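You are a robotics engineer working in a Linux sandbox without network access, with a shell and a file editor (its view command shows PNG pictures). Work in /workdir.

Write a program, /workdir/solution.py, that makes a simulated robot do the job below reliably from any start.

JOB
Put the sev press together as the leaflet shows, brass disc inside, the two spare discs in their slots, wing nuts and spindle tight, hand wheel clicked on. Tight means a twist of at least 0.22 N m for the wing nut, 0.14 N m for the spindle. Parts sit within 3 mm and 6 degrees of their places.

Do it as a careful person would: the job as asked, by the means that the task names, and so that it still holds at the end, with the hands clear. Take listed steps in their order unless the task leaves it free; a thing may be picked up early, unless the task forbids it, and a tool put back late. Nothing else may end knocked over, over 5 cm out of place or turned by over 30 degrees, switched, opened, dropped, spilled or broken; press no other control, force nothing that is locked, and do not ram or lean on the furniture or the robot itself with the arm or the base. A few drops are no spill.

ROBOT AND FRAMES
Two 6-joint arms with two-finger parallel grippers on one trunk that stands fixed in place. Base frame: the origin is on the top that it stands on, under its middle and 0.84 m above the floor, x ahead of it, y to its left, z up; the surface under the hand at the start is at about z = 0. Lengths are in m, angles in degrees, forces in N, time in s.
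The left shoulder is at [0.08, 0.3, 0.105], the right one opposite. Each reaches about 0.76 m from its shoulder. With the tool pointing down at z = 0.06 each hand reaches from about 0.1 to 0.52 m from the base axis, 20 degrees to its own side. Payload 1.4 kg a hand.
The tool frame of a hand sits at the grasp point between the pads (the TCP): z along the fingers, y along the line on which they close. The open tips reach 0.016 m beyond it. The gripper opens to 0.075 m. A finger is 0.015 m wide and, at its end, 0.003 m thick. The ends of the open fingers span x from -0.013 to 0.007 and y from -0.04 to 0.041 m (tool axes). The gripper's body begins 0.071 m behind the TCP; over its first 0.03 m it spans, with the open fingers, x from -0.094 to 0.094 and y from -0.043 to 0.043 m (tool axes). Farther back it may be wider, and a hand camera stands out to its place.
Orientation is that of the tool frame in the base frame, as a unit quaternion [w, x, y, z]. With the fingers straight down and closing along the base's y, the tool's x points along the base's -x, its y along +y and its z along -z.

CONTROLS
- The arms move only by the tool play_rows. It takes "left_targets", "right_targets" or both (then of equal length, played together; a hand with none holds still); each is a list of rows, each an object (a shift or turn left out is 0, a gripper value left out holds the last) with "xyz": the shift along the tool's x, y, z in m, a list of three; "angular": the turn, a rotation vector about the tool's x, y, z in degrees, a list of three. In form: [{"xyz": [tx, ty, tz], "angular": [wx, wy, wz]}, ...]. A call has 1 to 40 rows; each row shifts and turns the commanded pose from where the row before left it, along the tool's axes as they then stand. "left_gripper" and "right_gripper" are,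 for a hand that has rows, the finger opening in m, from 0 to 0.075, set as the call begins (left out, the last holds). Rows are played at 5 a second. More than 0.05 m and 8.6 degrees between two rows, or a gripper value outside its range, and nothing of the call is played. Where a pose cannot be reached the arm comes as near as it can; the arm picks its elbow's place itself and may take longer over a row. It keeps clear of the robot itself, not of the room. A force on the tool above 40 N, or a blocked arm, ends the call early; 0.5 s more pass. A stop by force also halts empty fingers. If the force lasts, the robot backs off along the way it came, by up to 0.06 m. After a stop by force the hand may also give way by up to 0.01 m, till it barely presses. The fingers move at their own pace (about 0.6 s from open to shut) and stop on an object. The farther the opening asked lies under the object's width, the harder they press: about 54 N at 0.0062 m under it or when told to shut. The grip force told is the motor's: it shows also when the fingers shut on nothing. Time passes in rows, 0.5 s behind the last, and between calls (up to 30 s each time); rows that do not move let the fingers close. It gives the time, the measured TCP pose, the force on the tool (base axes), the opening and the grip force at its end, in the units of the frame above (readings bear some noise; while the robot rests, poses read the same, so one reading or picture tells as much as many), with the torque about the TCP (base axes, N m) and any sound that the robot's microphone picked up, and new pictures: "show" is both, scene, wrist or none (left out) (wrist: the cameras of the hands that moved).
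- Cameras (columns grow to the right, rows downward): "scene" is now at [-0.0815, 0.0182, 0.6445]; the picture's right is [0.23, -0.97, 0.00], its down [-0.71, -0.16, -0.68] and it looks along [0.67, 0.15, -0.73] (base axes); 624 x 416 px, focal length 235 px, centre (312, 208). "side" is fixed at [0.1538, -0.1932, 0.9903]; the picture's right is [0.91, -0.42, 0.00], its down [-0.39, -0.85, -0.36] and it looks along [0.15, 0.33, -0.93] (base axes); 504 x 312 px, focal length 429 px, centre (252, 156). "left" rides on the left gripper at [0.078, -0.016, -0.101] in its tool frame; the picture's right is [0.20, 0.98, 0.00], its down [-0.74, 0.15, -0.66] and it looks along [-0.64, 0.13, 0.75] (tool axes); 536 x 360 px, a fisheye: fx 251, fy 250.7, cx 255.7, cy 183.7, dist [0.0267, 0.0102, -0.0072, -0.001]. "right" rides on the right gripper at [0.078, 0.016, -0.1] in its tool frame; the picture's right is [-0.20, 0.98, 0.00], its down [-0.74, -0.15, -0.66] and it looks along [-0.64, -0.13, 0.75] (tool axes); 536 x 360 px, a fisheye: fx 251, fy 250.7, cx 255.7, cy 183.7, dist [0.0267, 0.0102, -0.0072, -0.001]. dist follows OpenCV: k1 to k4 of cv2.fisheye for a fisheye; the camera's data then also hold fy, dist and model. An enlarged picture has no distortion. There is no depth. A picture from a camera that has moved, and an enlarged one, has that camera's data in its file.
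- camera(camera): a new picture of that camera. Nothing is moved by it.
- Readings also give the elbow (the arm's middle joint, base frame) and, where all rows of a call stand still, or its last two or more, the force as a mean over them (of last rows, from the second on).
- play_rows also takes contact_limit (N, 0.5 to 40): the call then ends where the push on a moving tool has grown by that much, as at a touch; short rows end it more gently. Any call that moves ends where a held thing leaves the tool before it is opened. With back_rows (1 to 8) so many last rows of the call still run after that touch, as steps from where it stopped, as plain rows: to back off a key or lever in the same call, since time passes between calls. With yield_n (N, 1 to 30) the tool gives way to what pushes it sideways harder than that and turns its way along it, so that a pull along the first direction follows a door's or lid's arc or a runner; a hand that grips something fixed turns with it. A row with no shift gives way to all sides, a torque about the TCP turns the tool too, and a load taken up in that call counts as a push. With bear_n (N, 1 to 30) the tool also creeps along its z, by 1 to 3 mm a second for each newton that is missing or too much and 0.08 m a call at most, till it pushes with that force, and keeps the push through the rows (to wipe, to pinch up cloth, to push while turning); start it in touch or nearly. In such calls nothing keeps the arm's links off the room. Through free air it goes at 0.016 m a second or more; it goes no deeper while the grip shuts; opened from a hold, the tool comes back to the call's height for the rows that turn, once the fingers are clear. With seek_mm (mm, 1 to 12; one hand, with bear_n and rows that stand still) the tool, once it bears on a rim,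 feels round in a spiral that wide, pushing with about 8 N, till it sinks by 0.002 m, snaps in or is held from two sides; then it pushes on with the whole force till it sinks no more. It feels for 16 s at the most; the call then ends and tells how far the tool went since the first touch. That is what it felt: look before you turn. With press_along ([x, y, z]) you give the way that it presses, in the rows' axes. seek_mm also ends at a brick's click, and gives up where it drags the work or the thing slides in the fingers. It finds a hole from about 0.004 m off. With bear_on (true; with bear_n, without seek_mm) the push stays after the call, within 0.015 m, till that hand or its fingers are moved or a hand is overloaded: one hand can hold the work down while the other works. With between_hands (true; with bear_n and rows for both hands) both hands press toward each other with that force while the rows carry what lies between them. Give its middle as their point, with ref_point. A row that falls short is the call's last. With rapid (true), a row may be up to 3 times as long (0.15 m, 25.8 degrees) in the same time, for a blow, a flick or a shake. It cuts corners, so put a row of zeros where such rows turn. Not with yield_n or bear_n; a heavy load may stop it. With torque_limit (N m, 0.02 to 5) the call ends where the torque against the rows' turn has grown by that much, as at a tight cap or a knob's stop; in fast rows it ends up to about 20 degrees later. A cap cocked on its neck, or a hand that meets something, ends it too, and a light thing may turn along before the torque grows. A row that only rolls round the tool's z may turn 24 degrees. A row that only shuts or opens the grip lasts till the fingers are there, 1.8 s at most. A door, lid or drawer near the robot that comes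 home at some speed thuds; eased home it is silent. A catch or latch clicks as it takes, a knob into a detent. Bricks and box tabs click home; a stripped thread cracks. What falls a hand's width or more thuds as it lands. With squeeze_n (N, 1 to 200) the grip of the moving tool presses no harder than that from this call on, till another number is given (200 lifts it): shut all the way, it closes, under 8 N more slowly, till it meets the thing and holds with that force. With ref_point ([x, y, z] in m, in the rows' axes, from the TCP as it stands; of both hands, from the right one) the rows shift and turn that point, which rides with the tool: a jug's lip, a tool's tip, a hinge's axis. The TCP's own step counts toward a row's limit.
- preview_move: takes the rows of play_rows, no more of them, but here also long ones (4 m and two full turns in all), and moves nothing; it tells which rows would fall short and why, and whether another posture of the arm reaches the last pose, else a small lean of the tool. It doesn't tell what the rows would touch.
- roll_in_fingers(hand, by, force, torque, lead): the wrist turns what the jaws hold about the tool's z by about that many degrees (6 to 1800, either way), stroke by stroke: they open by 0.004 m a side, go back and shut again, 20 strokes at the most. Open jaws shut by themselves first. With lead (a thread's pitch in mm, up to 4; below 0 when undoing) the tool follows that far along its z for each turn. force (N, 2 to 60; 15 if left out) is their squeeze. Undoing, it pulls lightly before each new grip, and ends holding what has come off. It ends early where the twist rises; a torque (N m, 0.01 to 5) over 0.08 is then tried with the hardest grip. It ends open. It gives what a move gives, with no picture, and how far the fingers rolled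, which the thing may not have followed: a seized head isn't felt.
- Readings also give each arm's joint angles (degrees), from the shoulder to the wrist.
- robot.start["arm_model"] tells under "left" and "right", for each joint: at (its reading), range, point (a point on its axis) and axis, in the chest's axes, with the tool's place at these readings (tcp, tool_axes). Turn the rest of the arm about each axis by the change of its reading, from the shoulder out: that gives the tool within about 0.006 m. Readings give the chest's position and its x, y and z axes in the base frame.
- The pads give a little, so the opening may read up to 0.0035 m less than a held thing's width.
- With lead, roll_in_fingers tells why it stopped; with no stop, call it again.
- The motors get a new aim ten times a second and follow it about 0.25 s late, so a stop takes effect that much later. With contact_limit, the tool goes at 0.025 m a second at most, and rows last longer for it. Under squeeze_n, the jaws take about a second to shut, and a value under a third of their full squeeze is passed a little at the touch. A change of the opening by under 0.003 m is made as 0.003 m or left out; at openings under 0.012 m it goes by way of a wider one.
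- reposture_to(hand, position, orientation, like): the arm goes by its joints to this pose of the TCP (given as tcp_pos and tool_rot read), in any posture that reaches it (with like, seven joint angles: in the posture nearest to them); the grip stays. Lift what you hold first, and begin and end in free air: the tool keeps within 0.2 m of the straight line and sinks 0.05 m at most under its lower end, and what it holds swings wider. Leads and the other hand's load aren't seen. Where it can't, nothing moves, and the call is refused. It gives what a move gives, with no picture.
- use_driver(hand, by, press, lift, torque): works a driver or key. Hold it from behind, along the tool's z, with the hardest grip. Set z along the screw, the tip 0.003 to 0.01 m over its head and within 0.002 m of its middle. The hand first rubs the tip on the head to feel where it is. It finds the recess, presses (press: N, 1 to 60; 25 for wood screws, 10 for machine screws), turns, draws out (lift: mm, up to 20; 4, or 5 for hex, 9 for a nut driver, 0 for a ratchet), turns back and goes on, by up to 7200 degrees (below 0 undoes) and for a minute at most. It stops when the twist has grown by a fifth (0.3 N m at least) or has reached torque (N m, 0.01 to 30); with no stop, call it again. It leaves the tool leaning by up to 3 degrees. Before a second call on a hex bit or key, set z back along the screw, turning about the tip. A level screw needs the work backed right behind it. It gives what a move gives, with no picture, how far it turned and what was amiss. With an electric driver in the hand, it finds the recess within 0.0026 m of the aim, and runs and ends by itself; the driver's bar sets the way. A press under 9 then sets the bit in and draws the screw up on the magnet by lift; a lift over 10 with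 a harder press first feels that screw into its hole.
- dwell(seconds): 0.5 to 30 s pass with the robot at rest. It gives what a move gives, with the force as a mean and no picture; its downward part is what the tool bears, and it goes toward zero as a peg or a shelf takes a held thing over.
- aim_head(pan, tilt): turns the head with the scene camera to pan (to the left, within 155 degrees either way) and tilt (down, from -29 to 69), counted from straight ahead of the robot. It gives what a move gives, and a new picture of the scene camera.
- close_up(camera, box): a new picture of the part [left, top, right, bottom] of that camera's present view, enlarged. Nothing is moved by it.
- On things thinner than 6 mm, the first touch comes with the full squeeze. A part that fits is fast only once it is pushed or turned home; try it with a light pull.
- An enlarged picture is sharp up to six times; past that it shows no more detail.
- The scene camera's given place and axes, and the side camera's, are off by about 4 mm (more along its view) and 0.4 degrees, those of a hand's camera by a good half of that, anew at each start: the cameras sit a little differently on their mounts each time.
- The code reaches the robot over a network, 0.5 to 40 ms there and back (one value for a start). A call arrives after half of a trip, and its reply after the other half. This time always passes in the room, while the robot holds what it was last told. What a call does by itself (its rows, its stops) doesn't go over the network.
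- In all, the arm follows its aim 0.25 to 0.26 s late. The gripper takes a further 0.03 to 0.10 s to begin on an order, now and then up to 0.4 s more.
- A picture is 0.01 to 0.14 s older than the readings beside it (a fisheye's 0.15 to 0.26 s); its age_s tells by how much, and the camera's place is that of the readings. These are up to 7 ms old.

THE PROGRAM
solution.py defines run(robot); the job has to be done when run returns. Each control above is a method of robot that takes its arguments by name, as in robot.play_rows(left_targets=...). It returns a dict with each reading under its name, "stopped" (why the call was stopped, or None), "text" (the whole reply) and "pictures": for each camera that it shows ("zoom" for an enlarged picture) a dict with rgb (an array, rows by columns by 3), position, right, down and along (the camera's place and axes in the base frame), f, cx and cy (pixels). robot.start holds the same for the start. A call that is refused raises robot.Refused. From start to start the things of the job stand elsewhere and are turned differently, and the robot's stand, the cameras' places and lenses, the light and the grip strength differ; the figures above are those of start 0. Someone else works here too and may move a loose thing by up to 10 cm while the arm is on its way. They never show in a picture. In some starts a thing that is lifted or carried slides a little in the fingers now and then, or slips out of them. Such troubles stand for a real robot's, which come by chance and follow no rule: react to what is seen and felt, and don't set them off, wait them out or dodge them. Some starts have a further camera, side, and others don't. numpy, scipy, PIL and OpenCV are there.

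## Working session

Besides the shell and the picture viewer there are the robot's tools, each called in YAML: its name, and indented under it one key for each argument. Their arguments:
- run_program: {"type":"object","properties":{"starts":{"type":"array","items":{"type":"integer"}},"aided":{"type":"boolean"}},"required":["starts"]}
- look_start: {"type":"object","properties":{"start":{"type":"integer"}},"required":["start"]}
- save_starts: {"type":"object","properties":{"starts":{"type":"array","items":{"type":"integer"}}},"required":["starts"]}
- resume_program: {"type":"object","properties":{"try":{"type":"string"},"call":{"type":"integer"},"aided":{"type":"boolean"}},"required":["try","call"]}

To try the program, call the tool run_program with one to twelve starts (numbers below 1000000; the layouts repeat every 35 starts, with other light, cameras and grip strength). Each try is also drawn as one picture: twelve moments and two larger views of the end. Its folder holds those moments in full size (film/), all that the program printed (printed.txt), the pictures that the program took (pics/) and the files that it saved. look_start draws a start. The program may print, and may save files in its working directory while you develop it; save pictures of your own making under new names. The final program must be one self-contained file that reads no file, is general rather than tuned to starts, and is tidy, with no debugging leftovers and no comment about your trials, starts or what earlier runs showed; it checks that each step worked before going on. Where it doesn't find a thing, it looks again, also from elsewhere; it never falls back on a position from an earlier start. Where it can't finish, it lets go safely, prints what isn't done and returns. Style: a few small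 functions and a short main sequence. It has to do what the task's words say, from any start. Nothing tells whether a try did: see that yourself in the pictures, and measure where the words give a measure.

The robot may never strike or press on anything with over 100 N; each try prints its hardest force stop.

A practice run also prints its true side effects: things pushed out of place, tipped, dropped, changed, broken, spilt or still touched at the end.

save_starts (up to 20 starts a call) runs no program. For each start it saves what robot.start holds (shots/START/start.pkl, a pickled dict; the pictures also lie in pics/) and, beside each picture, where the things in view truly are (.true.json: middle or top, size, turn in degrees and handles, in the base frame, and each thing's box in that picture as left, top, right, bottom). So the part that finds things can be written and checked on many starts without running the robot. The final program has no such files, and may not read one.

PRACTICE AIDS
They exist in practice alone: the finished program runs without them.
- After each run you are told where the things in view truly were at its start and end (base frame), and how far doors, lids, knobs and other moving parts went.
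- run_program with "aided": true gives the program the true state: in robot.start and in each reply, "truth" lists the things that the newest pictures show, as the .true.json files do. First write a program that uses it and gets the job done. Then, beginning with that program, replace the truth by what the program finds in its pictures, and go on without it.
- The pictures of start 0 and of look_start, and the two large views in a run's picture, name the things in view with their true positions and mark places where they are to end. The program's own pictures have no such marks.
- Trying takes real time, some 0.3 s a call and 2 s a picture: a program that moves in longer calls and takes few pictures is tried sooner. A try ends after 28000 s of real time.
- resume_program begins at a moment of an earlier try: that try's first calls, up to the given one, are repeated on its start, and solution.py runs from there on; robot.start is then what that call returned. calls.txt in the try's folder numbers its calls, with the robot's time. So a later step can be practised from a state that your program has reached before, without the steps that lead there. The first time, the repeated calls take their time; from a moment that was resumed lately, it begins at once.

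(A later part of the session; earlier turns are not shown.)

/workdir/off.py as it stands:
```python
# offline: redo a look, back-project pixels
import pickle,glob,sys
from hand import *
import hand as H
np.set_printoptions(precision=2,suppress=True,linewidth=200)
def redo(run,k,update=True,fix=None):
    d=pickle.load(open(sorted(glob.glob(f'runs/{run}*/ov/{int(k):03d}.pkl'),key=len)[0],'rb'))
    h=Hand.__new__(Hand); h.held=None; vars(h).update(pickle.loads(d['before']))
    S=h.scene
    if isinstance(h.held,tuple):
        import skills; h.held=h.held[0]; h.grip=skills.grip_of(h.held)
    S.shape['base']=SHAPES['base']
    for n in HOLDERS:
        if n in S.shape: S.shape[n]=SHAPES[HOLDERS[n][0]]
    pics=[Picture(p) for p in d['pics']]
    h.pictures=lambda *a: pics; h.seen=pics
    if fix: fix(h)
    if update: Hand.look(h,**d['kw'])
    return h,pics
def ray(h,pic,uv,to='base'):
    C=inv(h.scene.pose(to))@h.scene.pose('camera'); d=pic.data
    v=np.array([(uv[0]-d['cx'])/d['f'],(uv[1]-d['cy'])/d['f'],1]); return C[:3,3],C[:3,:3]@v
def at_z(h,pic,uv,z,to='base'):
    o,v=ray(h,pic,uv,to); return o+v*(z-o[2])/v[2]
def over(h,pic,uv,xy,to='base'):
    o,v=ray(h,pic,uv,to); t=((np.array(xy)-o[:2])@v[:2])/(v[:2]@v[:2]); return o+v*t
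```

run_program:
  starts: [28,29,30,31,32,33,34,35,36,37]

```text
start 28: the program ran to its end; ended at 1146 s after 946 calls; force stops 0; side effects: none; picture: runs/038_start28/film.png
truly, at the start (base frame, m): press base middle [0.354, 0.167, 0.092], turned -84.0 degrees; catch bowl middle [0.214, 0.45, 0.021], turned -84.0 degrees; black spacer middle [0.298, 0.463, 0.033], turned -84.0 degrees; black spacer middle [0.304, 0.409, 0.033], turned -84.0 degrees; disc cradle middle [0.454, 0.413, 0.026], turned -84.0 degrees; brass sev disc middle [0.369, 0.475, 0.018], turned -84.0 degrees; steel star disc middle [0.391, 0.307, 0.033], turned -174.0 degrees; copper ribbon disc middle [0.387, 0.346, 0.033], turned -174.0 degrees; red sealing ring middle [0.376, 0.406, 0.018], turned -84.0 degrees; brass barrel middle [0.224, 0.351, 0.043], turned -84.0 degrees; piston middle [0.224, 0.273, 0.035], turned -84.0 degrees; top bridge middle [0.476, 0.184, 0.025], turned -84.0 degrees; wing nut middle [0.238, 0.131, 0.018], turned 6.0 degrees; wing nut middle [0.243, 0.081, 0.018], turned 6.0 degrees; spindle middle [0.309, 0.349, 0.039], turned -84.0 degrees; black hand wheel middle [0.232, 0.198, 0.02], turned -84.0 degrees
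truly, at the end (base frame, m): press base middle [0.354, 0.166, 0.092], turned -85.0 degrees; catch bowl middle [0.363, 0.167, 0.035], turned 134.0 degrees; black spacer middle [0.357, 0.228, 0.047], turned -126.0 degrees; black spacer middle [0.368, 0.105, 0.047], turned -105.0 degrees; disc cradle middle [0.362, 0.167, 0.081], turned -85.0 degrees; brass sev disc middle [0.362, 0.168, 0.079], turned 105.0 degrees; steel star disc middle [0.311, 0.194, 0.048], turned 95.0 degrees; copper ribbon disc middle [0.316, 0.13, 0.048], turned 96.0 degrees; red sealing ring middle [0.362, 0.168, 0.083], turned -84.0 degrees; brass barrel middle [0.362, 0.167, 0.119], turned -91.0 degrees; top bridge middle [0.362, 0.168, 0.164], turned -85.0 degrees; wing nut middle [0.356, 0.229, 0.173], turned -22.0 degrees; wing nut middle [0.368, 0.105, 0.173], turned -39.0 degrees; spindle middle [0.362, 0.168, 0.173], turned -85.0 degrees; black hand wheel middle [0.362, 0.168, 0.203], turned -129.0 degrees; trivet middle [0.51, -0.385, 0.009], turned -82.0 degrees
barrel: it has slipped from the fingers
The press is put together.

start 29: the program ran to its end; ended at 1179 s after 952 calls; force stops 0; side effects: none; picture: runs/038_start29/film.png
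truly, at the start (base frame, m): press base middle [0.367, 0.187, 0.092], turned -89.0 degrees; catch bowl middle [0.25, 0.479, 0.021], turned -89.0 degrees; black spacer middle [0.335, 0.486, 0.033], turned -89.0 degrees; black spacer middle [0.336, 0.431, 0.033], turned -89.0 degrees; disc cradle middle [0.486, 0.424, 0.026], turned -89.0 degrees; brass sev disc middle [0.407, 0.492, 0.018], turned -89.0 degrees; steel star disc middle [0.415, 0.322, 0.033], turned -179.0 degrees; copper ribbon disc middle [0.414, 0.362, 0.033], turned -179.0 degrees; red sealing ring middle [0.408, 0.422, 0.018], turned -89.0 degrees; brass barrel middle [0.252, 0.379, 0.043], turned -89.0 degrees; piston middle [0.246, 0.302, 0.035], turned -89.0 degrees; top bridge middle [0.49, 0.194, 0.025], turned -89.0 degrees; wing nut middle [0.249, 0.159, 0.018], turned 1.0 degrees; wing nut middle [0.25, 0.109, 0.018], turned 1.0 degrees; spindle middle [0.337, 0.371, 0.039], turned -89.0 degrees; black hand wheel middle [0.248, 0.226, 0.02], turned -89.0 degrees
truly, at the end (base frame, m): press base middle [0.367, 0.186, 0.092], turned -89.0 degrees; catch bowl middle [0.377, 0.185, 0.035], turned 127.0 degrees; black spacer middle [0.374, 0.247, 0.047], turned 171.0 degrees; black spacer middle [0.376, 0.123, 0.047], turned -120.0 degrees; disc cradle middle [0.376, 0.185, 0.081], turned -89.0 degrees; brass sev disc middle [0.376, 0.185, 0.079], turned 101.0 degrees; steel star disc middle [0.326, 0.215, 0.047], turned 91.0 degrees; copper ribbon disc middle [0.327, 0.151, 0.048], turned 91.0 degrees; red sealing ring middle [0.376, 0.186, 0.083], turned -89.0 degrees; brass barrel middle [0.376, 0.186, 0.119], turned -130.0 degrees; top bridge middle [0.374, 0.186, 0.164], turned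 -90.0 degrees; wing nut middle [0.374, 0.248, 0.173], turned -24.0 degrees; wing nut middle [0.376, 0.124, 0.173], turned -46.0 degrees; spindle middle [0.374, 0.186, 0.173], turned -89.0 degrees; black hand wheel middle [0.374, 0.186, 0.203], turned -133.0 degrees; steel cashew bowl middle [0.27, -0.355, 0.02], turned -90.0 degrees
The press is put together.

start 30: the program ran to its end; ended at 1193 s after 982 calls; force stops 0; side effects: none; picture: runs/038_start30/film.png
truly, at the start (base frame, m): press base middle [0.358, 0.176, 0.092], turned -85.0 degrees; catch bowl middle [0.219, 0.459, 0.021], turned -85.0 degrees; black spacer middle [0.304, 0.472, 0.033], turned -85.0 degrees; black spacer middle [0.309, 0.417, 0.033], turned -85.0 degrees; disc cradle middle [0.459, 0.421, 0.026], turned -85.0 degrees; brass sev disc middle [0.375, 0.484, 0.018], turned -85.0 degrees; steel star disc middle [0.395, 0.315, 0.033], turned -175.0 degrees; copper ribbon disc middle [0.392, 0.355, 0.033], turned -175.0 degrees; red sealing ring middle [0.381, 0.414, 0.018], turned -85.0 degrees; brass barrel middle [0.229, 0.36, 0.043], turned -85.0 degrees; piston middle [0.229, 0.282, 0.035], turned -85.0 degrees; top bridge middle [0.48, 0.192, 0.025], turned -85.0 degrees; wing nut middle [0.242, 0.14, 0.018], turned 5.0 degrees; wing nut middle [0.246, 0.09, 0.018], turned 5.0 degrees; spindle middle [0.314, 0.358, 0.039], turned -85.0 degrees; black hand wheel middle [0.236, 0.207, 0.02], turned -85.0 degrees
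truly, at the end (base frame, m): press base middle [0.358, 0.175, 0.092], turned -85.0 degrees; catch bowl middle [0.366, 0.176, 0.035], turned 133.0 degrees; black spacer middle [0.361, 0.238, 0.047], turned -115.0 degrees; black spacer middle [0.371, 0.114, 0.047], turned -97.0 degrees; disc cradle middle [0.366, 0.176, 0.081], turned -85.0 degrees; brass sev disc middle [0.367, 0.176, 0.079], turned 105.0 degrees; steel star disc middle [0.314, 0.202, 0.048], turned 95.0 degrees; copper ribbon disc middle [0.32, 0.139, 0.048], turned 95.0 degrees; red sealing ring middle [0.366, 0.177, 0.083], turned -84.0 degrees; brass barrel middle [0.366, 0.176, 0.119], turned -105.0 degrees; top bridge middle [0.365, 0.175, 0.164], turned -85.0 degrees; wing nut middle [0.36, 0.237, 0.173], turned -19.0 degrees; wing nut middle [0.371, 0.114, 0.173], turned -35.0 degrees; spindle middle [0.365, 0.175, 0.173], turned -86.0 degrees; black hand wheel middle [0.365, 0.175, 0.203], turned -130.0 degrees; steel cashew bowl middle [0.27, -0.355, 0.02], turned -90.0 degrees
first spacer: it has slipped from the fingers
second spacer: it has slipped from the fingers
The press is put together.

start 31: the program ran to its end; ended at 1579 s after 1165 calls; force stops 0; side effects: none; picture: runs/038_start31/film.png
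truly, at the start (base frame, m): press base middle [0.362, 0.168, 0.092], turned -92.0 degrees; catch bowl middle [0.259, 0.466, 0.021], turned -92.0 degrees; black spacer middle [0.344, 0.468, 0.033], turned -92.0 degrees; black spacer middle [0.343, 0.413, 0.033], turned -92.0 degrees; disc cradle middle [0.492, 0.399, 0.026], turned -92.0 degrees; brass sev disc middle [0.416, 0.471, 0.018], turned -92.0 degrees; steel star disc middle [0.416, 0.301, 0.033], turned 178.0 degrees; copper ribbon disc middle [0.417, 0.341, 0.033], turned 178.0 degrees; red sealing ring middle [0.414, 0.401, 0.018], turned -92.0 degrees; brass barrel middle [0.256, 0.366, 0.043], turned -92.0 degrees; piston middle [0.247, 0.289, 0.035], turned -92.0 degrees; top bridge middle [0.485, 0.169, 0.025], turned -92.0 degrees; wing nut middle [0.242, 0.146, 0.018], turned -2.0 degrees; wing nut middle [0.241, 0.096, 0.018], turned -2.0 degrees; spindle middle [0.341, 0.353, 0.039], turned -92.0 degrees; black hand wheel middle [0.244, 0.213, 0.02], turned -92.0 degrees
truly, at the end (base frame, m): press base middle [0.362, 0.167, 0.092], turned -92.0 degrees; catch bowl middle [0.369, 0.167, 0.035], turned 128.0 degrees; black spacer middle [0.373, 0.229, 0.047], turned 168.0 degrees; black spacer middle [0.368, 0.104, 0.047], turned -122.0 degrees; disc cradle middle [0.371, 0.167, 0.081], turned -92.0 degrees; brass sev disc middle [0.371, 0.167, 0.079], turned 98.0 degrees; steel star disc middle [0.323, 0.2, 0.048], turned 88.0 degrees; copper ribbon disc middle [0.318, 0.136, 0.047], turned 49.0 degrees; red sealing ring middle [0.371, 0.167, 0.083], turned -93.0 degrees; brass barrel middle [0.37, 0.166, 0.119], turned -134.0 degrees; top bridge middle [0.489, 0.16, 0.017], turned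 -87.0 degrees; wing nut middle [0.372, 0.229, 0.173], turned 9.0 degrees; wing nut middle [0.368, 0.105, 0.173], turned -13.0 degrees; spindle middle [0.447, 0.127, 0.022], turned 52.0 degrees; black hand wheel middle [0.244, 0.213, 0.02], turned -92.0 degrees; steel cashew bowl middle [0.27, -0.355, 0.02], turned -90.0 degrees
spindle: the spindle does not get tight
spindle: the spindle is not where it was thought to be
STOP 1115 out of reach
spindle: the spindle is not in sight
spindle: the spindle is not in sight
Stopped: the spindle is not in sight.
Not done: spindle, wheel

start 32: the program ran to its end; ended at 1181 s after 987 calls; force stops 0; side effects: none; picture: runs/038_start32/film.png
truly, at the start (base frame, m): press base middle [0.338, 0.162, 0.092], turned -93.0 degrees; catch bowl middle [0.242, 0.462, 0.021], turned -93.0 degrees; black spacer middle [0.328, 0.463, 0.033], turned -93.0 degrees; black spacer middle [0.325, 0.408, 0.033], turned -93.0 degrees; disc cradle middle [0.474, 0.389, 0.026], turned -93.0 degrees; brass sev disc middle [0.4, 0.464, 0.018], turned -93.0 degrees; steel star disc middle [0.395, 0.294, 0.033], turned 177.0 degrees; copper ribbon disc middle [0.397, 0.334, 0.033], turned 177.0 degrees; red sealing ring middle [0.396, 0.394, 0.018], turned -93.0 degrees; brass barrel middle [0.237, 0.363, 0.043], turned -93.0 degrees; piston middle [0.226, 0.286, 0.035], turned -93.0 degrees; top bridge middle [0.461, 0.16, 0.025], turned -93.0 degrees; wing nut middle [0.218, 0.143, 0.018], turned -3.0 degrees; wing nut middle [0.215, 0.093, 0.018], turned -3.0 degrees; spindle middle [0.321, 0.348, 0.039], turned -93.0 degrees; black hand wheel middle [0.221, 0.21, 0.02], turned -93.0 degrees
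truly, at the end (base frame, m): press base middle [0.337, 0.16, 0.092], turned -94.0 degrees; catch bowl middle [0.345, 0.16, 0.035], turned 102.0 degrees; black spacer middle [0.35, 0.222, 0.047], turned 166.0 degrees; black spacer middle [0.342, 0.098, 0.047], turned -122.0 degrees; disc cradle middle [0.346, 0.16, 0.081], turned -93.0 degrees; brass sev disc middle [0.346, 0.16, 0.079], turned 96.0 degrees; steel star disc middle [0.299, 0.196, 0.048], turned 86.0 degrees; copper ribbon disc middle [0.292, 0.13, 0.047], turned 48.0 degrees; red sealing ring middle [0.346, 0.16, 0.083], turned -93.0 degrees; brass barrel middle [0.346, 0.16, 0.119], turned -123.0 degrees; piston middle [0.346, 0.16, 0.108], turned -166.0 degrees; top bridge middle [0.345, 0.16, 0.164], turned -93.0 degrees; wing nut middle [0.349, 0.222, 0.173], turned -33.0 degrees; wing nut middle [0.341, 0.098, 0.173], turned -43.0 degrees; spindle middle [0.345, 0.16, 0.173], turned -93.0 degrees; black hand wheel middle [0.345, 0.16, 0.203], turned -138.0 degrees
bowl: it has slipped from the fingers
wheel: it has slipped from the fingers
The press is put together.

start 33: the program ran to its end; ended at 1314 s after 1060 calls; force stops 0; side effects: none; picture: runs/038_start33/film.png
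truly, at the start (base frame, m): press base middle [0.35, 0.067, 0.092], turned -84.0 degrees; catch bowl middle [0.208, 0.349, 0.021], turned -84.0 degrees; black spacer middle [0.292, 0.363, 0.033], turned -84.0 degrees; black spacer middle [0.298, 0.308, 0.033], turned -84.0 degrees; disc cradle middle [0.448, 0.313, 0.026], turned -84.0 degrees; brass sev disc middle [0.363, 0.375, 0.018], turned -84.0 degrees; steel star disc middle [0.386, 0.206, 0.033], turned -174.0 degrees; copper ribbon disc middle [0.381, 0.246, 0.033], turned -174.0 degrees; red sealing ring middle [0.37, 0.305, 0.018], turned -84.0 degrees; brass barrel middle [0.218, 0.249, 0.043], turned -84.0 degrees; piston middle [0.219, 0.172, 0.035], turned -84.0 degrees; top bridge middle [0.472, 0.084, 0.025], turned -84.0 degrees; wing nut middle [0.234, 0.03, 0.018], turned 6.0 degrees; wing nut middle [0.239, -0.02, 0.018], turned 6.0 degrees; spindle middle [0.304, 0.248, 0.039], turned -84.0 degrees; black hand wheel middle [0.227, 0.096, 0.02], turned -84.0 degrees
truly, at the end (base frame, m): press base middle [0.346, 0.069, 0.092], turned -84.0 degrees; catch bowl middle [0.356, 0.07, 0.035], turned 134.0 degrees; black spacer middle [0.348, 0.131, 0.047], turned -114.0 degrees; black spacer middle [0.361, 0.008, 0.047], turned -100.0 degrees; disc cradle middle [0.355, 0.07, 0.081], turned -84.0 degrees; brass sev disc middle [0.355, 0.07, 0.079], turned 107.0 degrees; steel star disc middle [0.304, 0.096, 0.047], turned 121.0 degrees; copper ribbon disc middle [0.308, 0.033, 0.047], turned 96.0 degrees; red sealing ring middle [0.356, 0.07, 0.083], turned -82.0 degrees; brass barrel middle [0.355, 0.069, 0.119], turned -113.0 degrees; piston middle [0.356, 0.069, 0.108], turned -144.0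 degrees; top bridge middle [0.355, 0.069, 0.164], turned -84.0 degrees; wing nut middle [0.348, 0.132, 0.173], turned -18.0 degrees; wing nut middle [0.361, 0.008, 0.173], turned -38.0 degrees; spindle middle [0.355, 0.069, 0.173], turned -84.0 degrees; black hand wheel middle [0.355, 0.069, 0.203], turned -129.0 degrees
STOP 972 stopped in row 8 (left hand): the arm was blocked; the commanded pose is now the measured 
STOP 974 stopped in row 4 (left hand): the arm was blocked; the commanded pose is now the measured 
STOP 976 stopped in row 4 (left hand): the arm was blocked; the commanded pose is now the measured 
STOP 977 stopped in row 40 (left hand): the arm was blocked; the commanded pose is now the measured
wheel: the wheel does not click on
The press is put together.

start 34: the program ran to its end; ended at 1179 s after 954 calls; force stops 0; side effects: none; picture: runs/038_start34/film.png
truly, at the start (base frame, m): press base middle [0.365, 0.172, 0.092], turned -92.0 degrees; catch bowl middle [0.261, 0.47, 0.021], turned -92.0 degrees; black spacer middle [0.346, 0.473, 0.033], turned -92.0 degrees; black spacer middle [0.345, 0.418, 0.033], turned -92.0 degrees; disc cradle middle [0.494, 0.404, 0.026], turned -92.0 degrees; brass sev disc middle [0.418, 0.476, 0.018], turned -92.0 degrees; steel star disc middle [0.418, 0.306, 0.033], turned 178.0 degrees; copper ribbon disc middle [0.42, 0.346, 0.033], turned 178.0 degrees; red sealing ring middle [0.416, 0.406, 0.018], turned -92.0 degrees; brass barrel middle [0.258, 0.37, 0.043], turned -92.0 degrees; piston middle [0.249, 0.294, 0.035], turned -92.0 degrees; top bridge middle [0.488, 0.174, 0.025], turned -92.0 degrees; wing nut middle [0.245, 0.151, 0.018], turned -2.0 degrees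; wing nut middle [0.244, 0.101, 0.018], turned -2.0 degrees; spindle middle [0.343, 0.358, 0.039], turned -92.0 degrees; black hand wheel middle [0.247, 0.218, 0.02], turned -92.0 degrees
truly, at the end (base frame, m): press base middle [0.365, 0.171, 0.092], turned -92.0 degrees; catch bowl middle [0.374, 0.171, 0.035], turned 129.0 degrees; black spacer middle [0.375, 0.233, 0.047], turned -141.0 degrees; black spacer middle [0.371, 0.109, 0.047], turned -124.0 degrees; disc cradle middle [0.373, 0.171, 0.081], turned -92.0 degrees; brass sev disc middle [0.373, 0.172, 0.079], turned 98.0 degrees; steel star disc middle [0.325, 0.203, 0.048], turned 88.0 degrees; copper ribbon disc middle [0.323, 0.141, 0.048], turned 88.0 degrees; red sealing ring middle [0.373, 0.171, 0.083], turned -89.0 degrees; brass barrel middle [0.373, 0.171, 0.119], turned -132.0 degrees; piston middle [0.373, 0.172, 0.108], turned -161.0 degrees; top bridge middle [0.373, 0.171, 0.164], turned -92.0 degrees; wing nut middle [0.375, 0.233, 0.173], turned -30.0 degrees; wing nut middle [0.37, 0.109, 0.173], turned -42.0 degrees; spindle middle [0.373, 0.171, 0.173], turned -92.0 degrees; black hand wheel middle [0.373, 0.171, 0.203], turned -137.0 degrees
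The press is put together.

start 35: the program ran to its end; ended at 1200 s after 959 calls; force stops 0; side effects: none; picture: runs/038_start35/film.png
truly, at the start (base frame, m): press base middle [0.369, 0.083, 0.092], turned -90.0 degrees; catch bowl middle [0.256, 0.377, 0.021], turned -90.0 degrees; black spacer middle [0.341, 0.382, 0.033], turned -90.0 degrees; black spacer middle [0.341, 0.327, 0.033], turned -90.0 degrees; disc cradle middle [0.491, 0.318, 0.026], turned -90.0 degrees; brass sev disc middle [0.413, 0.388, 0.018], turned -90.0 degrees; steel star disc middle [0.418, 0.218, 0.033], turned -180.0 degrees; copper ribbon disc middle [0.418, 0.258, 0.033], turned -180.0 degrees; red sealing ring middle [0.413, 0.318, 0.018], turned -90.0 degrees; brass barrel middle [0.256, 0.277, 0.043], turned -90.0 degrees; piston middle [0.249, 0.2, 0.035], turned -90.0 degrees; top bridge middle [0.492, 0.088, 0.025], turned -90.0 degrees; wing nut middle [0.25, 0.057, 0.018], turned 0.0 degrees; wing nut middle [0.25, 0.007, 0.018], turned 0.0 degrees; spindle middle [0.341, 0.267, 0.039], turned -90.0 degrees; black hand wheel middle [0.25, 0.124, 0.02], turned -90.0 degrees
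truly, at the end (base frame, m): press base middle [0.368, 0.081, 0.092], turned -90.0 degrees; catch bowl middle [0.377, 0.081, 0.035], turned 129.0 degrees; black spacer middle [0.375, 0.143, 0.047], turned 169.0 degrees; black spacer middle [0.375, 0.019, 0.047], turned -124.0 degrees; disc cradle middle [0.376, 0.081, 0.081], turned -90.0 degrees; brass sev disc middle [0.375, 0.082, 0.079], turned 100.0 degrees; steel star disc middle [0.327, 0.112, 0.048], turned 90.0 degrees; copper ribbon disc middle [0.327, 0.051, 0.048], turned 90.0 degrees; red sealing ring middle [0.376, 0.082, 0.083], turned -90.0 degrees; brass barrel middle [0.376, 0.082, 0.119], turned -129.0 degrees; piston middle [0.375, 0.082, 0.108], turned -131.0 degrees; top bridge middle [0.377, 0.081, 0.164], turned -90.0 degrees; wing nut middle [0.376, 0.143, 0.173], turned -23.0 degrees; wing nut middle [0.375, 0.019, 0.173], turned -46.0 degrees; spindle middle [0.377, 0.081, 0.173], turned -91.0 degrees; black hand wheel middle [0.377, 0.081, 0.203], turned -135.0 degrees
The press is put together.

start 36: the program ran to its end; ended at 1243 s after 1047 calls; force stops 0; side effects: none; picture: runs/038_start36/film.png
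truly, at the start (base frame, m): press base middle [0.367, 0.169, 0.092], turned -91.0 degrees; catch bowl middle [0.26, 0.466, 0.021], turned -91.0 degrees; black spacer middle [0.345, 0.469, 0.033], turned -91.0 degrees; black spacer middle [0.344, 0.414, 0.033], turned -91.0 degrees; disc cradle middle [0.494, 0.402, 0.026], turned -91.0 degrees; brass sev disc middle [0.417, 0.473, 0.018], turned -91.0 degrees; steel star disc middle [0.419, 0.303, 0.033], turned 179.0 degrees; copper ribbon disc middle [0.42, 0.343, 0.033], turned 179.0 degrees; red sealing ring middle [0.416, 0.403, 0.018], turned -91.0 degrees; brass barrel middle [0.258, 0.366, 0.043], turned -91.0 degrees; piston middle [0.25, 0.289, 0.035], turned -91.0 degrees; top bridge middle [0.49, 0.172, 0.025], turned -91.0 degrees; wing nut middle [0.248, 0.146, 0.018], turned -1.0 degrees; wing nut middle [0.247, 0.096, 0.018], turned -1.0 degrees; spindle middle [0.343, 0.354, 0.039], turned -91.0 degrees; black hand wheel middle [0.249, 0.213, 0.02], turned -91.0 degrees
truly, at the end (base frame, m): press base middle [0.367, 0.168, 0.092], turned -91.0 degrees; catch bowl middle [0.377, 0.167, 0.035], turned 129.0 degrees; black spacer middle [0.377, 0.23, 0.047], turned 164.0 degrees; black spacer middle [0.374, 0.106, 0.047], turned -122.0 degrees; disc cradle middle [0.376, 0.168, 0.081], turned -91.0 degrees; brass sev disc middle [0.376, 0.168, 0.079], turned 75.0 degrees; steel star disc middle [0.327, 0.199, 0.047], turned 89.0 degrees; copper ribbon disc middle [0.326, 0.136, 0.048], turned 89.0 degrees; red sealing ring middle [0.377, 0.168, 0.083], turned -91.0 degrees; brass barrel middle [0.376, 0.167, 0.119], turned -139.0 degrees; piston middle [0.377, 0.168, 0.108], turned -150.0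 degrees; top bridge middle [0.375, 0.167, 0.164], turned -91.0 degrees; wing nut middle [0.377, 0.23, 0.173], turned -26.0 degrees; wing nut middle [0.374, 0.106, 0.173], turned -43.0 degrees; spindle middle [0.375, 0.167, 0.173], turned -91.0 degrees; black hand wheel middle [0.375, 0.167, 0.203], turned -136.0 degrees
second spacer: it has slipped from the fingers
brass disc: it has slipped from the fingers
The press is put together.

start 37: the program ran to its end; ended at 1109 s after 903 calls; force stops 0; side effects: none; picture: runs/038_start37/film.png
truly, at the start (base frame, m): press base middle [0.354, 0.172, 0.092], turned -84.0 degrees; catch bowl middle [0.211, 0.453, 0.021], turned -84.0 degrees; black spacer middle [0.294, 0.468, 0.033], turned -84.0 degrees; black spacer middle [0.3, 0.413, 0.033], turned -84.0 degrees; disc cradle middle [0.451, 0.419, 0.026], turned -84.0 degrees; brass sev disc middle [0.366, 0.48, 0.018], turned -84.0 degrees; steel star disc middle [0.389, 0.312, 0.033], turned -174.0 degrees; copper ribbon disc middle [0.385, 0.352, 0.033], turned -174.0 degrees; red sealing ring middle [0.373, 0.411, 0.018], turned -84.0 degrees; brass barrel middle [0.221, 0.354, 0.043], turned -84.0 degrees; piston middle [0.223, 0.277, 0.035], turned -84.0 degrees; top bridge middle [0.476, 0.191, 0.025], turned -84.0 degrees; wing nut middle [0.238, 0.135, 0.018], turned 6.0 degrees; wing nut middle [0.244, 0.085, 0.018], turned 6.0 degrees; spindle middle [0.307, 0.353, 0.039], turned -84.0 degrees; black hand wheel middle [0.231, 0.201, 0.02], turned -84.0 degrees
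truly, at the end (base frame, m): press base middle [0.354, 0.171, 0.092], turned -84.0 degrees; catch bowl middle [0.364, 0.172, 0.035], turned 137.0 degrees; black spacer middle [0.356, 0.234, 0.047], turned -125.0 degrees; black spacer middle [0.368, 0.111, 0.047], turned -103.0 degrees; disc cradle middle [0.361, 0.172, 0.081], turned -84.0 degrees; brass sev disc middle [0.361, 0.172, 0.079], turned 106.0 degrees; steel star disc middle [0.308, 0.197, 0.047], turned 57.0 degrees; copper ribbon disc middle [0.316, 0.134, 0.048], turned 96.0 degrees; red sealing ring middle [0.361, 0.173, 0.083], turned -85.0 degrees; brass barrel middle [0.361, 0.172, 0.119], turned -104.0 degrees; top bridge middle [0.362, 0.172, 0.164], turned -84.0 degrees; wing nut middle [0.355, 0.234, 0.173], turned -13.0 degrees; wing nut middle [0.368, 0.11, 0.173], turned -36.0 degrees; spindle middle [0.362, 0.172, 0.173], turned -84.0 degrees; black hand wheel middle [0.362, 0.172, 0.203], turned -129.0 degrees; steel cashew bowl middle [0.27, -0.355, 0.02], turned -90.0 degrees
The press is put together.
```

```bash
cd /workdir
sed -n '/===== bridge/,/DONE bridge/p' runs/038_start31/trace.txt | cut -c1-190 | tail -n +8; ls runs/038_start32/film | head -30
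```

```text
#410 t360 approach n1 tool [112.1 6.9 46.8 80.6 133.2 -18.8] miss [-0.9 -1.2 -1.1] w41.8/0 F[1.7 0.9 0.5] Tz-0.01   
#411 t360 approach n1 tool [113.7 8.6 44.6 80.4 133.3 -18.7] miss [0.8 0.5 0.5] w41.8/0 F[1.7 -1.2 0.0] Tz0.01   
#412 t361 approach n1 tool [112.5 7.2 42.2 80.7 133.3 -18.8] miss [-0.7 -1.0 -1.1] w41.8/0 F[2.6 -1.3 0.5] Tz0.04   
#413 t362 approach n1 tool [112.3 8.7 41.4 80.7 133.3 -18.9] miss [-0.7 0.6 -0.8] w41.8/0 F[-1.1 0.0 -0.5] Tz0.01   
#414 t363 approach n1 tool [113.0 8.5 42.0 80.7 133.3 -18.9] miss [0.0 0.2 -0.0] w41.8/0 F[-2.0 0.6 -0.8] Tz0.01   
#415 t365 grasp n0 tool [113.6 7.8 41.9 81.0 133.1 -19.2] miss  w25.5/29 F[-0.7 0.2 0.6] Tz0.0   
   look 79 grasp bridge fit 0.83 base 0.59 at [114.9 4.7 15.9 0.2 -0.4 0.2] inhand [0.1 0.0 -1.2 -0.5 -0.2 -0.5]
#418 t367 bring n4 bridge [109.7 5.0 51.8 0.3 0.9 0.1] miss [-4.5 0.5 -9.1] w25.5/29 F[0.6 -0.6 -3.2] Tz0.01   
#419 t369 travel n8 bridge [-0.3 2.1 190.0 -0.1 -0.1 0.0] miss [-0.3 2.1 2.0] w25.2/28 F[0.6 0.3 -1.1] Tz0.04   
   look 80 bring bridge fit 0.35 base 0.68 at [-0.5 2.1 189.3 -0.3 -0.4 0.5] inhand [0.4 0.1 -0.8 -0.6 -0.6 -0.7]
#423 t371 approach n1 bridge [-0.8 -0.4 186.9 -0.2 -0.0 0.1] miss [-0.7 -0.5 0.8] w25.2/27 F[-0.4 0.5 -1.8] Tz0.01   
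#424 t371 approach n1 bridge [0.6 0.1 186.9 0.0 -0.3 -0.1] miss [0.5 0.1 1.7] w25.2/28 F[0.4 -0.6 -1.2] Tz0.0   
#425 t372 approach n1 bridge [-0.3 0.3 185.0 0.0 -0.1 0.0] miss [-0.3 0.3 -0.1] w25.2/28 F[0.8 0.2 -2.2] Tz-0.02   
#426 t373 approach n1 bridge [0.3 -0.2 184.9 -0.0 -0.2 -0.1] miss [0.2 -0.3 0.5] w25.2/29 F[0.5 0.4 -1.5] Tz-0.01   
#427 t374 insert n1 bridge [0.3 -0.2 184.9 -0.0 -0.2 -0.1] miss [0.2 -0.2 0.4] w25.2/27 F[0.4 0.5 0.5] Tz-0.01   
   look 81 insert bridge fit 0.36 base 0.65 at [0.5 0.2 185.0 0.1 -0.1 -0.0] inhand [0.4 0.1 -0.7 -0.7 -0.5 -0.7]
#431 t375 approach n1 bridge [0.9 1.3 178.8 0.1 0.5 0.2] miss [1.1 1.1 -2.3] w25.2/28 F[-1.6 -0.4 -2.9] Tz0.01   
#432 t376 approach n1 bridge [0.3 -0.7 178.2 -0.1 0.2 0.2] miss [0.3 -0.8 -0.5] w25.2/28 F[-0.3 0.4 -1.0] Tz-0.01   
#433 t376 approach n1 bridge [-0.0 0.4 177.5 -0.2 0.2 -0.1] miss [0.0 0.5 -0.7] w25.2/28 F[2.2 0.1 -0.2] Tz0.01   
#434 t378 press_in n6 bridge [-0.2 -1.0 176.7 -0.6 -1.6 -0.3] miss [-1.0 -1.2 11.1] w25.2/29 F[-0.4 1.3 5.7] Tz-0.04   
#435 t383 press_in n19 bridge [2.7 -2.8 176.8 -1.0 -2.0 -0.2] miss [1.6 -2.9 11.2] w25.2/28 F[0.7 -0.2 4.6] Tz0.04   
#436 t384 insert n4 bridge [-0.8 -0.7 185.3 -0.2 -0.3 0.1] miss [-1.0 -0.6 0.8] w25.2/28 F[-2.5 0.6 -4.4] Tz0.01   
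   look 82 insert bridge fit 0.36 base 0.69 at [-1.7 -1.5 184.7 -0.3 -0.4 0.4] inhand [0.4 0.1 -0.7 -0.7 -0.8 -1.0]
#440 t386 approach n1 bridge [-0.6 -1.3 182.1 0.1 -0.1 -0.2] miss [-0.2 -1.5 1.1] w25.2/28 F[-1.2 -0.2 -1.9] Tz-0.05   
#441 t386 approach n1 bridge [-0.4 0.1 180.2 0.3 -0.0 -0.3] miss [-0.0 -0.2 0.3] w25.2/28 F[0.1 0.2 -0.6] Tz0.0   
#442 t387 approach n1 bridge [-0.2 0.3 177.7 0.0 0.3 0.2] miss [0.3 0.0 -1.5] w25.2/28 F[-0.2 -0.8 -1.3] Tz-0.01   
#443 t389 press_in n7 bridge [0.6 0.2 176.1 -0.7 -1.5 0.2] miss [-0.0 0.2 10.3] w25.2/28 F[-0.9 0.5 4.6] Tz-0.03   
#444 t394 press_in n19 bridge [2.6 -0.6 176.3 -1.1 -1.7 0.1] miss [1.9 -0.5 10.4] w25.2/28 F[-0.4 -0.3 3.2] Tz-0.06   
#445 t395 insert n4 bridge [-0.8 1.4 184.3 -0.3 -0.2 0.3] miss [-0.8 1.6 -0.2] w25.2/28 F[-1.6 0.4 -1.7] Tz0.02   
   look 83 insert bridge fit 0.35 base 0.64 at [-0.4 1.0 184.3 -1.1 -0.5 0.7] inhand [0.3 0.1 -0.7 -0.8 -1.6 -1.3]
#449 t397 approach n1 bridge [0.1 -0.5 181.4 -0.2 0.1 0.0] miss [0.2 0.1 0.6] w25.2/27 F[-0.7 0.4 -2.3] Tz-0.02   
#450 t397 approach n1 bridge [0.2 -0.3 180.5 -0.1 -0.1 -0.2] miss [0.1 0.4 0.8] w25.2/28 F[1.6 0.2 -0.2] Tz0.0   
#451 t398 approach n1 bridge [-0.1 -0.7 178.5 0.3 0.2 0.1] miss [-0.1 -0.2 -0.8] w25.2/28 F[0.9 0.3 -1.0] Tz-0.07   
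#452 t400 press_in n6 bridge [1.3 -1.6 176.6 -0.3 -1.3 0.1] miss [0.8 -0.7 10.1] w25.2/27 F[1.3 0.7 4.1] Tz-0.05   
#453 t405 press_in n18 bridge [2.6 -1.7 176.7 -0.5 -1.4 0.1] miss [2.0 -0.8 10.1] w24.8/26 F[0.4 0.2 2.8] Tz0.0   
#454 t406 insert n4 bridge [1.1 -0.4 184.9 -0.1 -0.3 0.0] miss [1.0 -0.4 0.4] w24.8/27 F[0.7 -0.3 -0.7] Tz0.01   
   look 84 insert bridge fit 0.31 base 0.60 at [0.5 -0.3 184.8 -0.4 -0.2 0.1] inhand [0.4 0.1 -0.5 -0.6 -2.0 -1.7]
#458 t407 approach n1 bridge [0.2 0.6 181.1 -0.3 0.1 -0.1] miss [-0.3 0.2 0.1] w24.8/27 F[-0.4 -0.2 -0.4] Tz-0.01   
#459 t408 approach n1 bridge [0.7 1.4 179.3 0.0 0.1 0.1] miss [0.3 0.7 -0.2] w24.8/27 F[1.3 -0.7 0.9] Tz0.03   
#460 t409 approach n1 bridge [0.1 0.7 179.1 -0.1 0.1 -0.1] miss [-0.4 -0.0 0.2] w24.8/27 F[-0.4 -0.8 -0.4] Tz0.03   
#461 t410 approach n1 bridge [-0.0 0.3 178.9 0.1 0.1 -0.2] miss [-0.4 -0.4 0.2] w24.8/27 F[0.9 -0.3 -0.3] Tz-0.03   
#462 t410 approach n1 bridge [0.5 1.1 178.9 0.1 0.1 -0.2] miss [0.1 0.4 0.2] w24.8/27 F[-1.9 0.7 -3.1] Tz0.04   
#463 t412 press_in n6 bridge [2.4 0.1 176.7 -0.5 -1.6 -0.0] miss [1.1 -0.7 9.8] w24.8/27 F[-0.3 -0.5 3.5] Tz-0.03   
#464 t417 press_in n19 bridge [2.7 -0.6 176.7 -0.7 -1.6 -0.2] miss [1.4 -1.3 9.7] w24.8/26 F[-0.6 0.9 3.3] Tz0.01   
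#465 t418 insert n3 bridge [0.8 -0.8 184.9 -0.4 -0.3 -0.1] miss [0.7 -0.6 0.3] w24.8/26 F[-2.0 0.5 -3.0] Tz-0.01   
   look 85 insert bridge fit 0.31 base 0.59 at [1.2 -0.0 184.1 -0.2 0.0 0.2] inhand [0.4 0.1 -0.5 -0.4 -1.8 -1.9]
#469 t419 approach n1 bridge [-0.3 0.1 179.0 0.1 0.1 0.3] miss [0.5 0.1 -1.7] w24.8/27 F[0.9 -0.2 -0.9] Tz0.01   
#470 t420 approach n1 bridge [-1.2 -0.4 179.1 0.1 0.1 0.3] miss [-0.3 -0.3 0.4] w24.8/27 F[0.5 0.0 -1.5] Tz-0.01   
#471 t421 approach n1 bridge [-1.5 0.4 179.0 0.3 -0.1 -0.3] miss [-0.5 0.5 0.2] w24.8/26 F[0.9 -0.5 -2.0] Tz-0.01   
#472 t422 approach n1 bridge [-0.6 0.5 178.9 -0.0 -0.1 0.3] miss [0.4 0.7 0.2] w24.8/26 F[-1.9 0.4 -4.5] Tz-0.04   
#473 t422 approach n1 bridge [-1.3 -1.5 179.1 -0.2 -0.1 -0.4] miss [-0.4 -1.3 0.5] w24.8/26 F[-0.8 0.0 -2.7] Tz0.01   
#474 t423 approach n1 bridge [-0.8 0.1 179.0 -0.1 0.1 0.2] miss [0.3 0.4 0.3] w24.8/26 F[-2.1 0.4 -4.4] Tz0.0   
#475 t424 approach n1 bridge [-0.4 -0.3 178.8 0.0 -0.3 -0.0] miss [0.4 -0.2 0.1] w24.8/26 F[1.0 -0.7 -0.6] Tz0.01   
#476 t426 press_in n6 bridge [-0.2 -0.5 176.0 -0.4 -1.4 -0.1] miss [-0.3 0.0 9.2] w24.8/27 F[-0.4 0.1 4.3] Tz0.02   
#477 t430 press_in n18 bridge [1.0 -1.2 175.9 -0.7 -1.7 0.0] miss [0.7 -0.6 9.0] w24.8/27 F[0.0 0.4 4.0] Tz0.02   
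#478 t431 insert n3 bridge [-0.3 -0.0 184.0 -0.1 0.0 0.0] miss [-0.3 0.0 -0.6] w24.8/27 F[-0.6 -0.5 -3.0] Tz0.03   
   look 86 insert bridge fit 0.32 base 0.57 at [-1.2 -0.9 184.0 0.4 0.1 -0.2] inhand [0.3 0.1 -0.5 -0.5 -1.3 -1.7]
#482 t433 approach n1 bridge [0.8 -0.4 183.3 0.2 0.0 -0.1] miss [0.1 0.2 2.5] w24.8/26 F[0.2 -0.9 -1.3] Tz0.02   
#483 t434 approach n1 bridge [1.4 -0.4 178.7 0.0 0.2 -0.2] miss [0.6 0.1 -1.7] w24.8/26 F[1.8 -0.2 -0.2] Tz-0.01   
#484 t434 approach n1 bridge [1.2 -1.1 177.1 -0.0 0.0 0.1] miss [0.1 -0.5 -1.5] w24.8/26 F[3.6 0.4 -0.7] Tz-0.04   
#485 t435 approach n1 bridge [0.9 -0.5 177.4 0.0 -0.0 0.2] miss [-0.1 0.1 -0.6] w24.8/26 F[1.9 -0.3 0.8] Tz0.0   
#486 t436 approach n1 bridge [0.5 -1.3 177.4 0.0 0.1 0.1] miss [-0.4 -0.7 -0.6] w24.8/26 F[-2.7 0.7 -2.7] Tz-0.06   
#487 t436 approach n1 bridge [1.1 -0.3 179.1 -0.0 -0.1 -0.3] miss [0.2 0.4 1.1] w24.8/26 F[0.1 -0.2 -1.4] Tz-0.01   
#488 t437 approach n1 bridge [0.8 -0.9 179.2 -0.1 -0.1 0.1] miss [-0.2 -0.2 0.5] w24.8/26 F[1.7 0.2 -0.8] Tz-0.02   
#489 t439 press_in n7 bridge [1.7 0.1 176.4 -0.6 -1.2 0.3] miss [0.5 1.1 9.1] w24.8/26 F[-0.7 1.3 4.4] Tz0.02   
#490 t444 press_in n18 bridge [4.9 -1.0 171.8 -0.5 -1.1 0.6] miss [3.6 -0.2 4.5] w24.8/27 F[1.0 -0.3 -0.1] Tz0.02   
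#491 t445 insert n2 bridge [5.8 -1.8 165.4 -1.3 -2.6 0.2] miss [4.6 -1.3 13.2] w24.8/27 F[0.3 -0.5 4.6] Tz0.05   
#492 t446 release n1 bridge [5.7 -1.4 166.2 -1.2 -2.5 0.2] miss [-0.1 0.3 0.8] w24.8/26 F[1.3 0.2 -1.4] Tz-0.04   
#493 t446 release n0 tool [5.4 1.4 195.1 81.2 129.8 -17.4] miss  w33.7/0 F[0.7 -0.8 1.5] Tz0.01   thud
#494 t448 release n4 tool [6.0 0.5 224.7 81.1 128.7 -17.5] miss [1.7 -0.3 4.7] w33.7/0 F[0.9 -0.6 0.9] Tz0.01   
   look 87 check_seat bridge fit 0.15 base 0.72 at [0.3 0.7 155.1 -0.0 -0.7 -1.8] 
#497 t451 travel n10 tool [-100.1 140.3 180.0 29.1 167.4 -2.8] miss [-0.4 0.3 0.0] w33.7/0 F[0.1 1.0 0.4] Tz0.01   
   look 88 view_from bridge fit 0.32 base 0.55 at [0.3 0.7 155.1 -0.1 -0.6 -1.8] 
   look 89 check_seat bridge fit 0.34 base 0.55 at [0.2 -0.4 155.3 0.2 1.5 -0.5] 
DONE bridge #500 t451 [0.2 -0.4 155.3 0.2 1.5 -0.5] 0.34
00_0s.png
01_40s.png
02_97s.png
03_136s.png
04_189s.png
05_264s.png
06_415s.png
07_573s.png
08_705s.png
09_831s.png
10_1029s.png
11_1181s.png
```

```bash
cd /workdir && cat t23.py | head -30; python t23.py 038_start31:79:0 038_start31:80:0 038_start31:80:1 038_start31:84:1
```

```text
# overlay at high magnification: python t23.py run:look:idx[:x0,y0,size] ...
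from off import *
import dbg; Hand.look=dbg._look
ims=[]
for a in sys.argv[1:]:
    run,k,i,*box=a.split(':'); h,p=redo(run,k); pic=p[int(i)]; S=h.scene
    x0,y0,w=map(int,box[0].split(',')) if box else (0,0,pic.size.max())
    f=600/w; im=pic.data['rgb'][y0:y0+w,x0:x0+w,::-1].copy(); im=cv2.convertScaleAbs(im,alpha=max(1,110/im.mean())); im=cv2.resize(im,None,fx=f,fy=f,interpolation=cv2.INTER_CUBIC)
    view=inv(S.pose('camera'))
    for n,(P,_) in S.visible_edges(pic,[n for n in S.shape if n!='fingers'],5).items():
        for u,v in ((pic.project(apply(view@S.pose(n),P))-(x0,y0))*f-.5).round().astype(int):
            if u>=0 and v>=0: im[v:v+2,u:u+2]=(0,255,0)
    ims.append(im)
cv2.imwrite('tmp/a.png',dbg.mont(ims,2))
```

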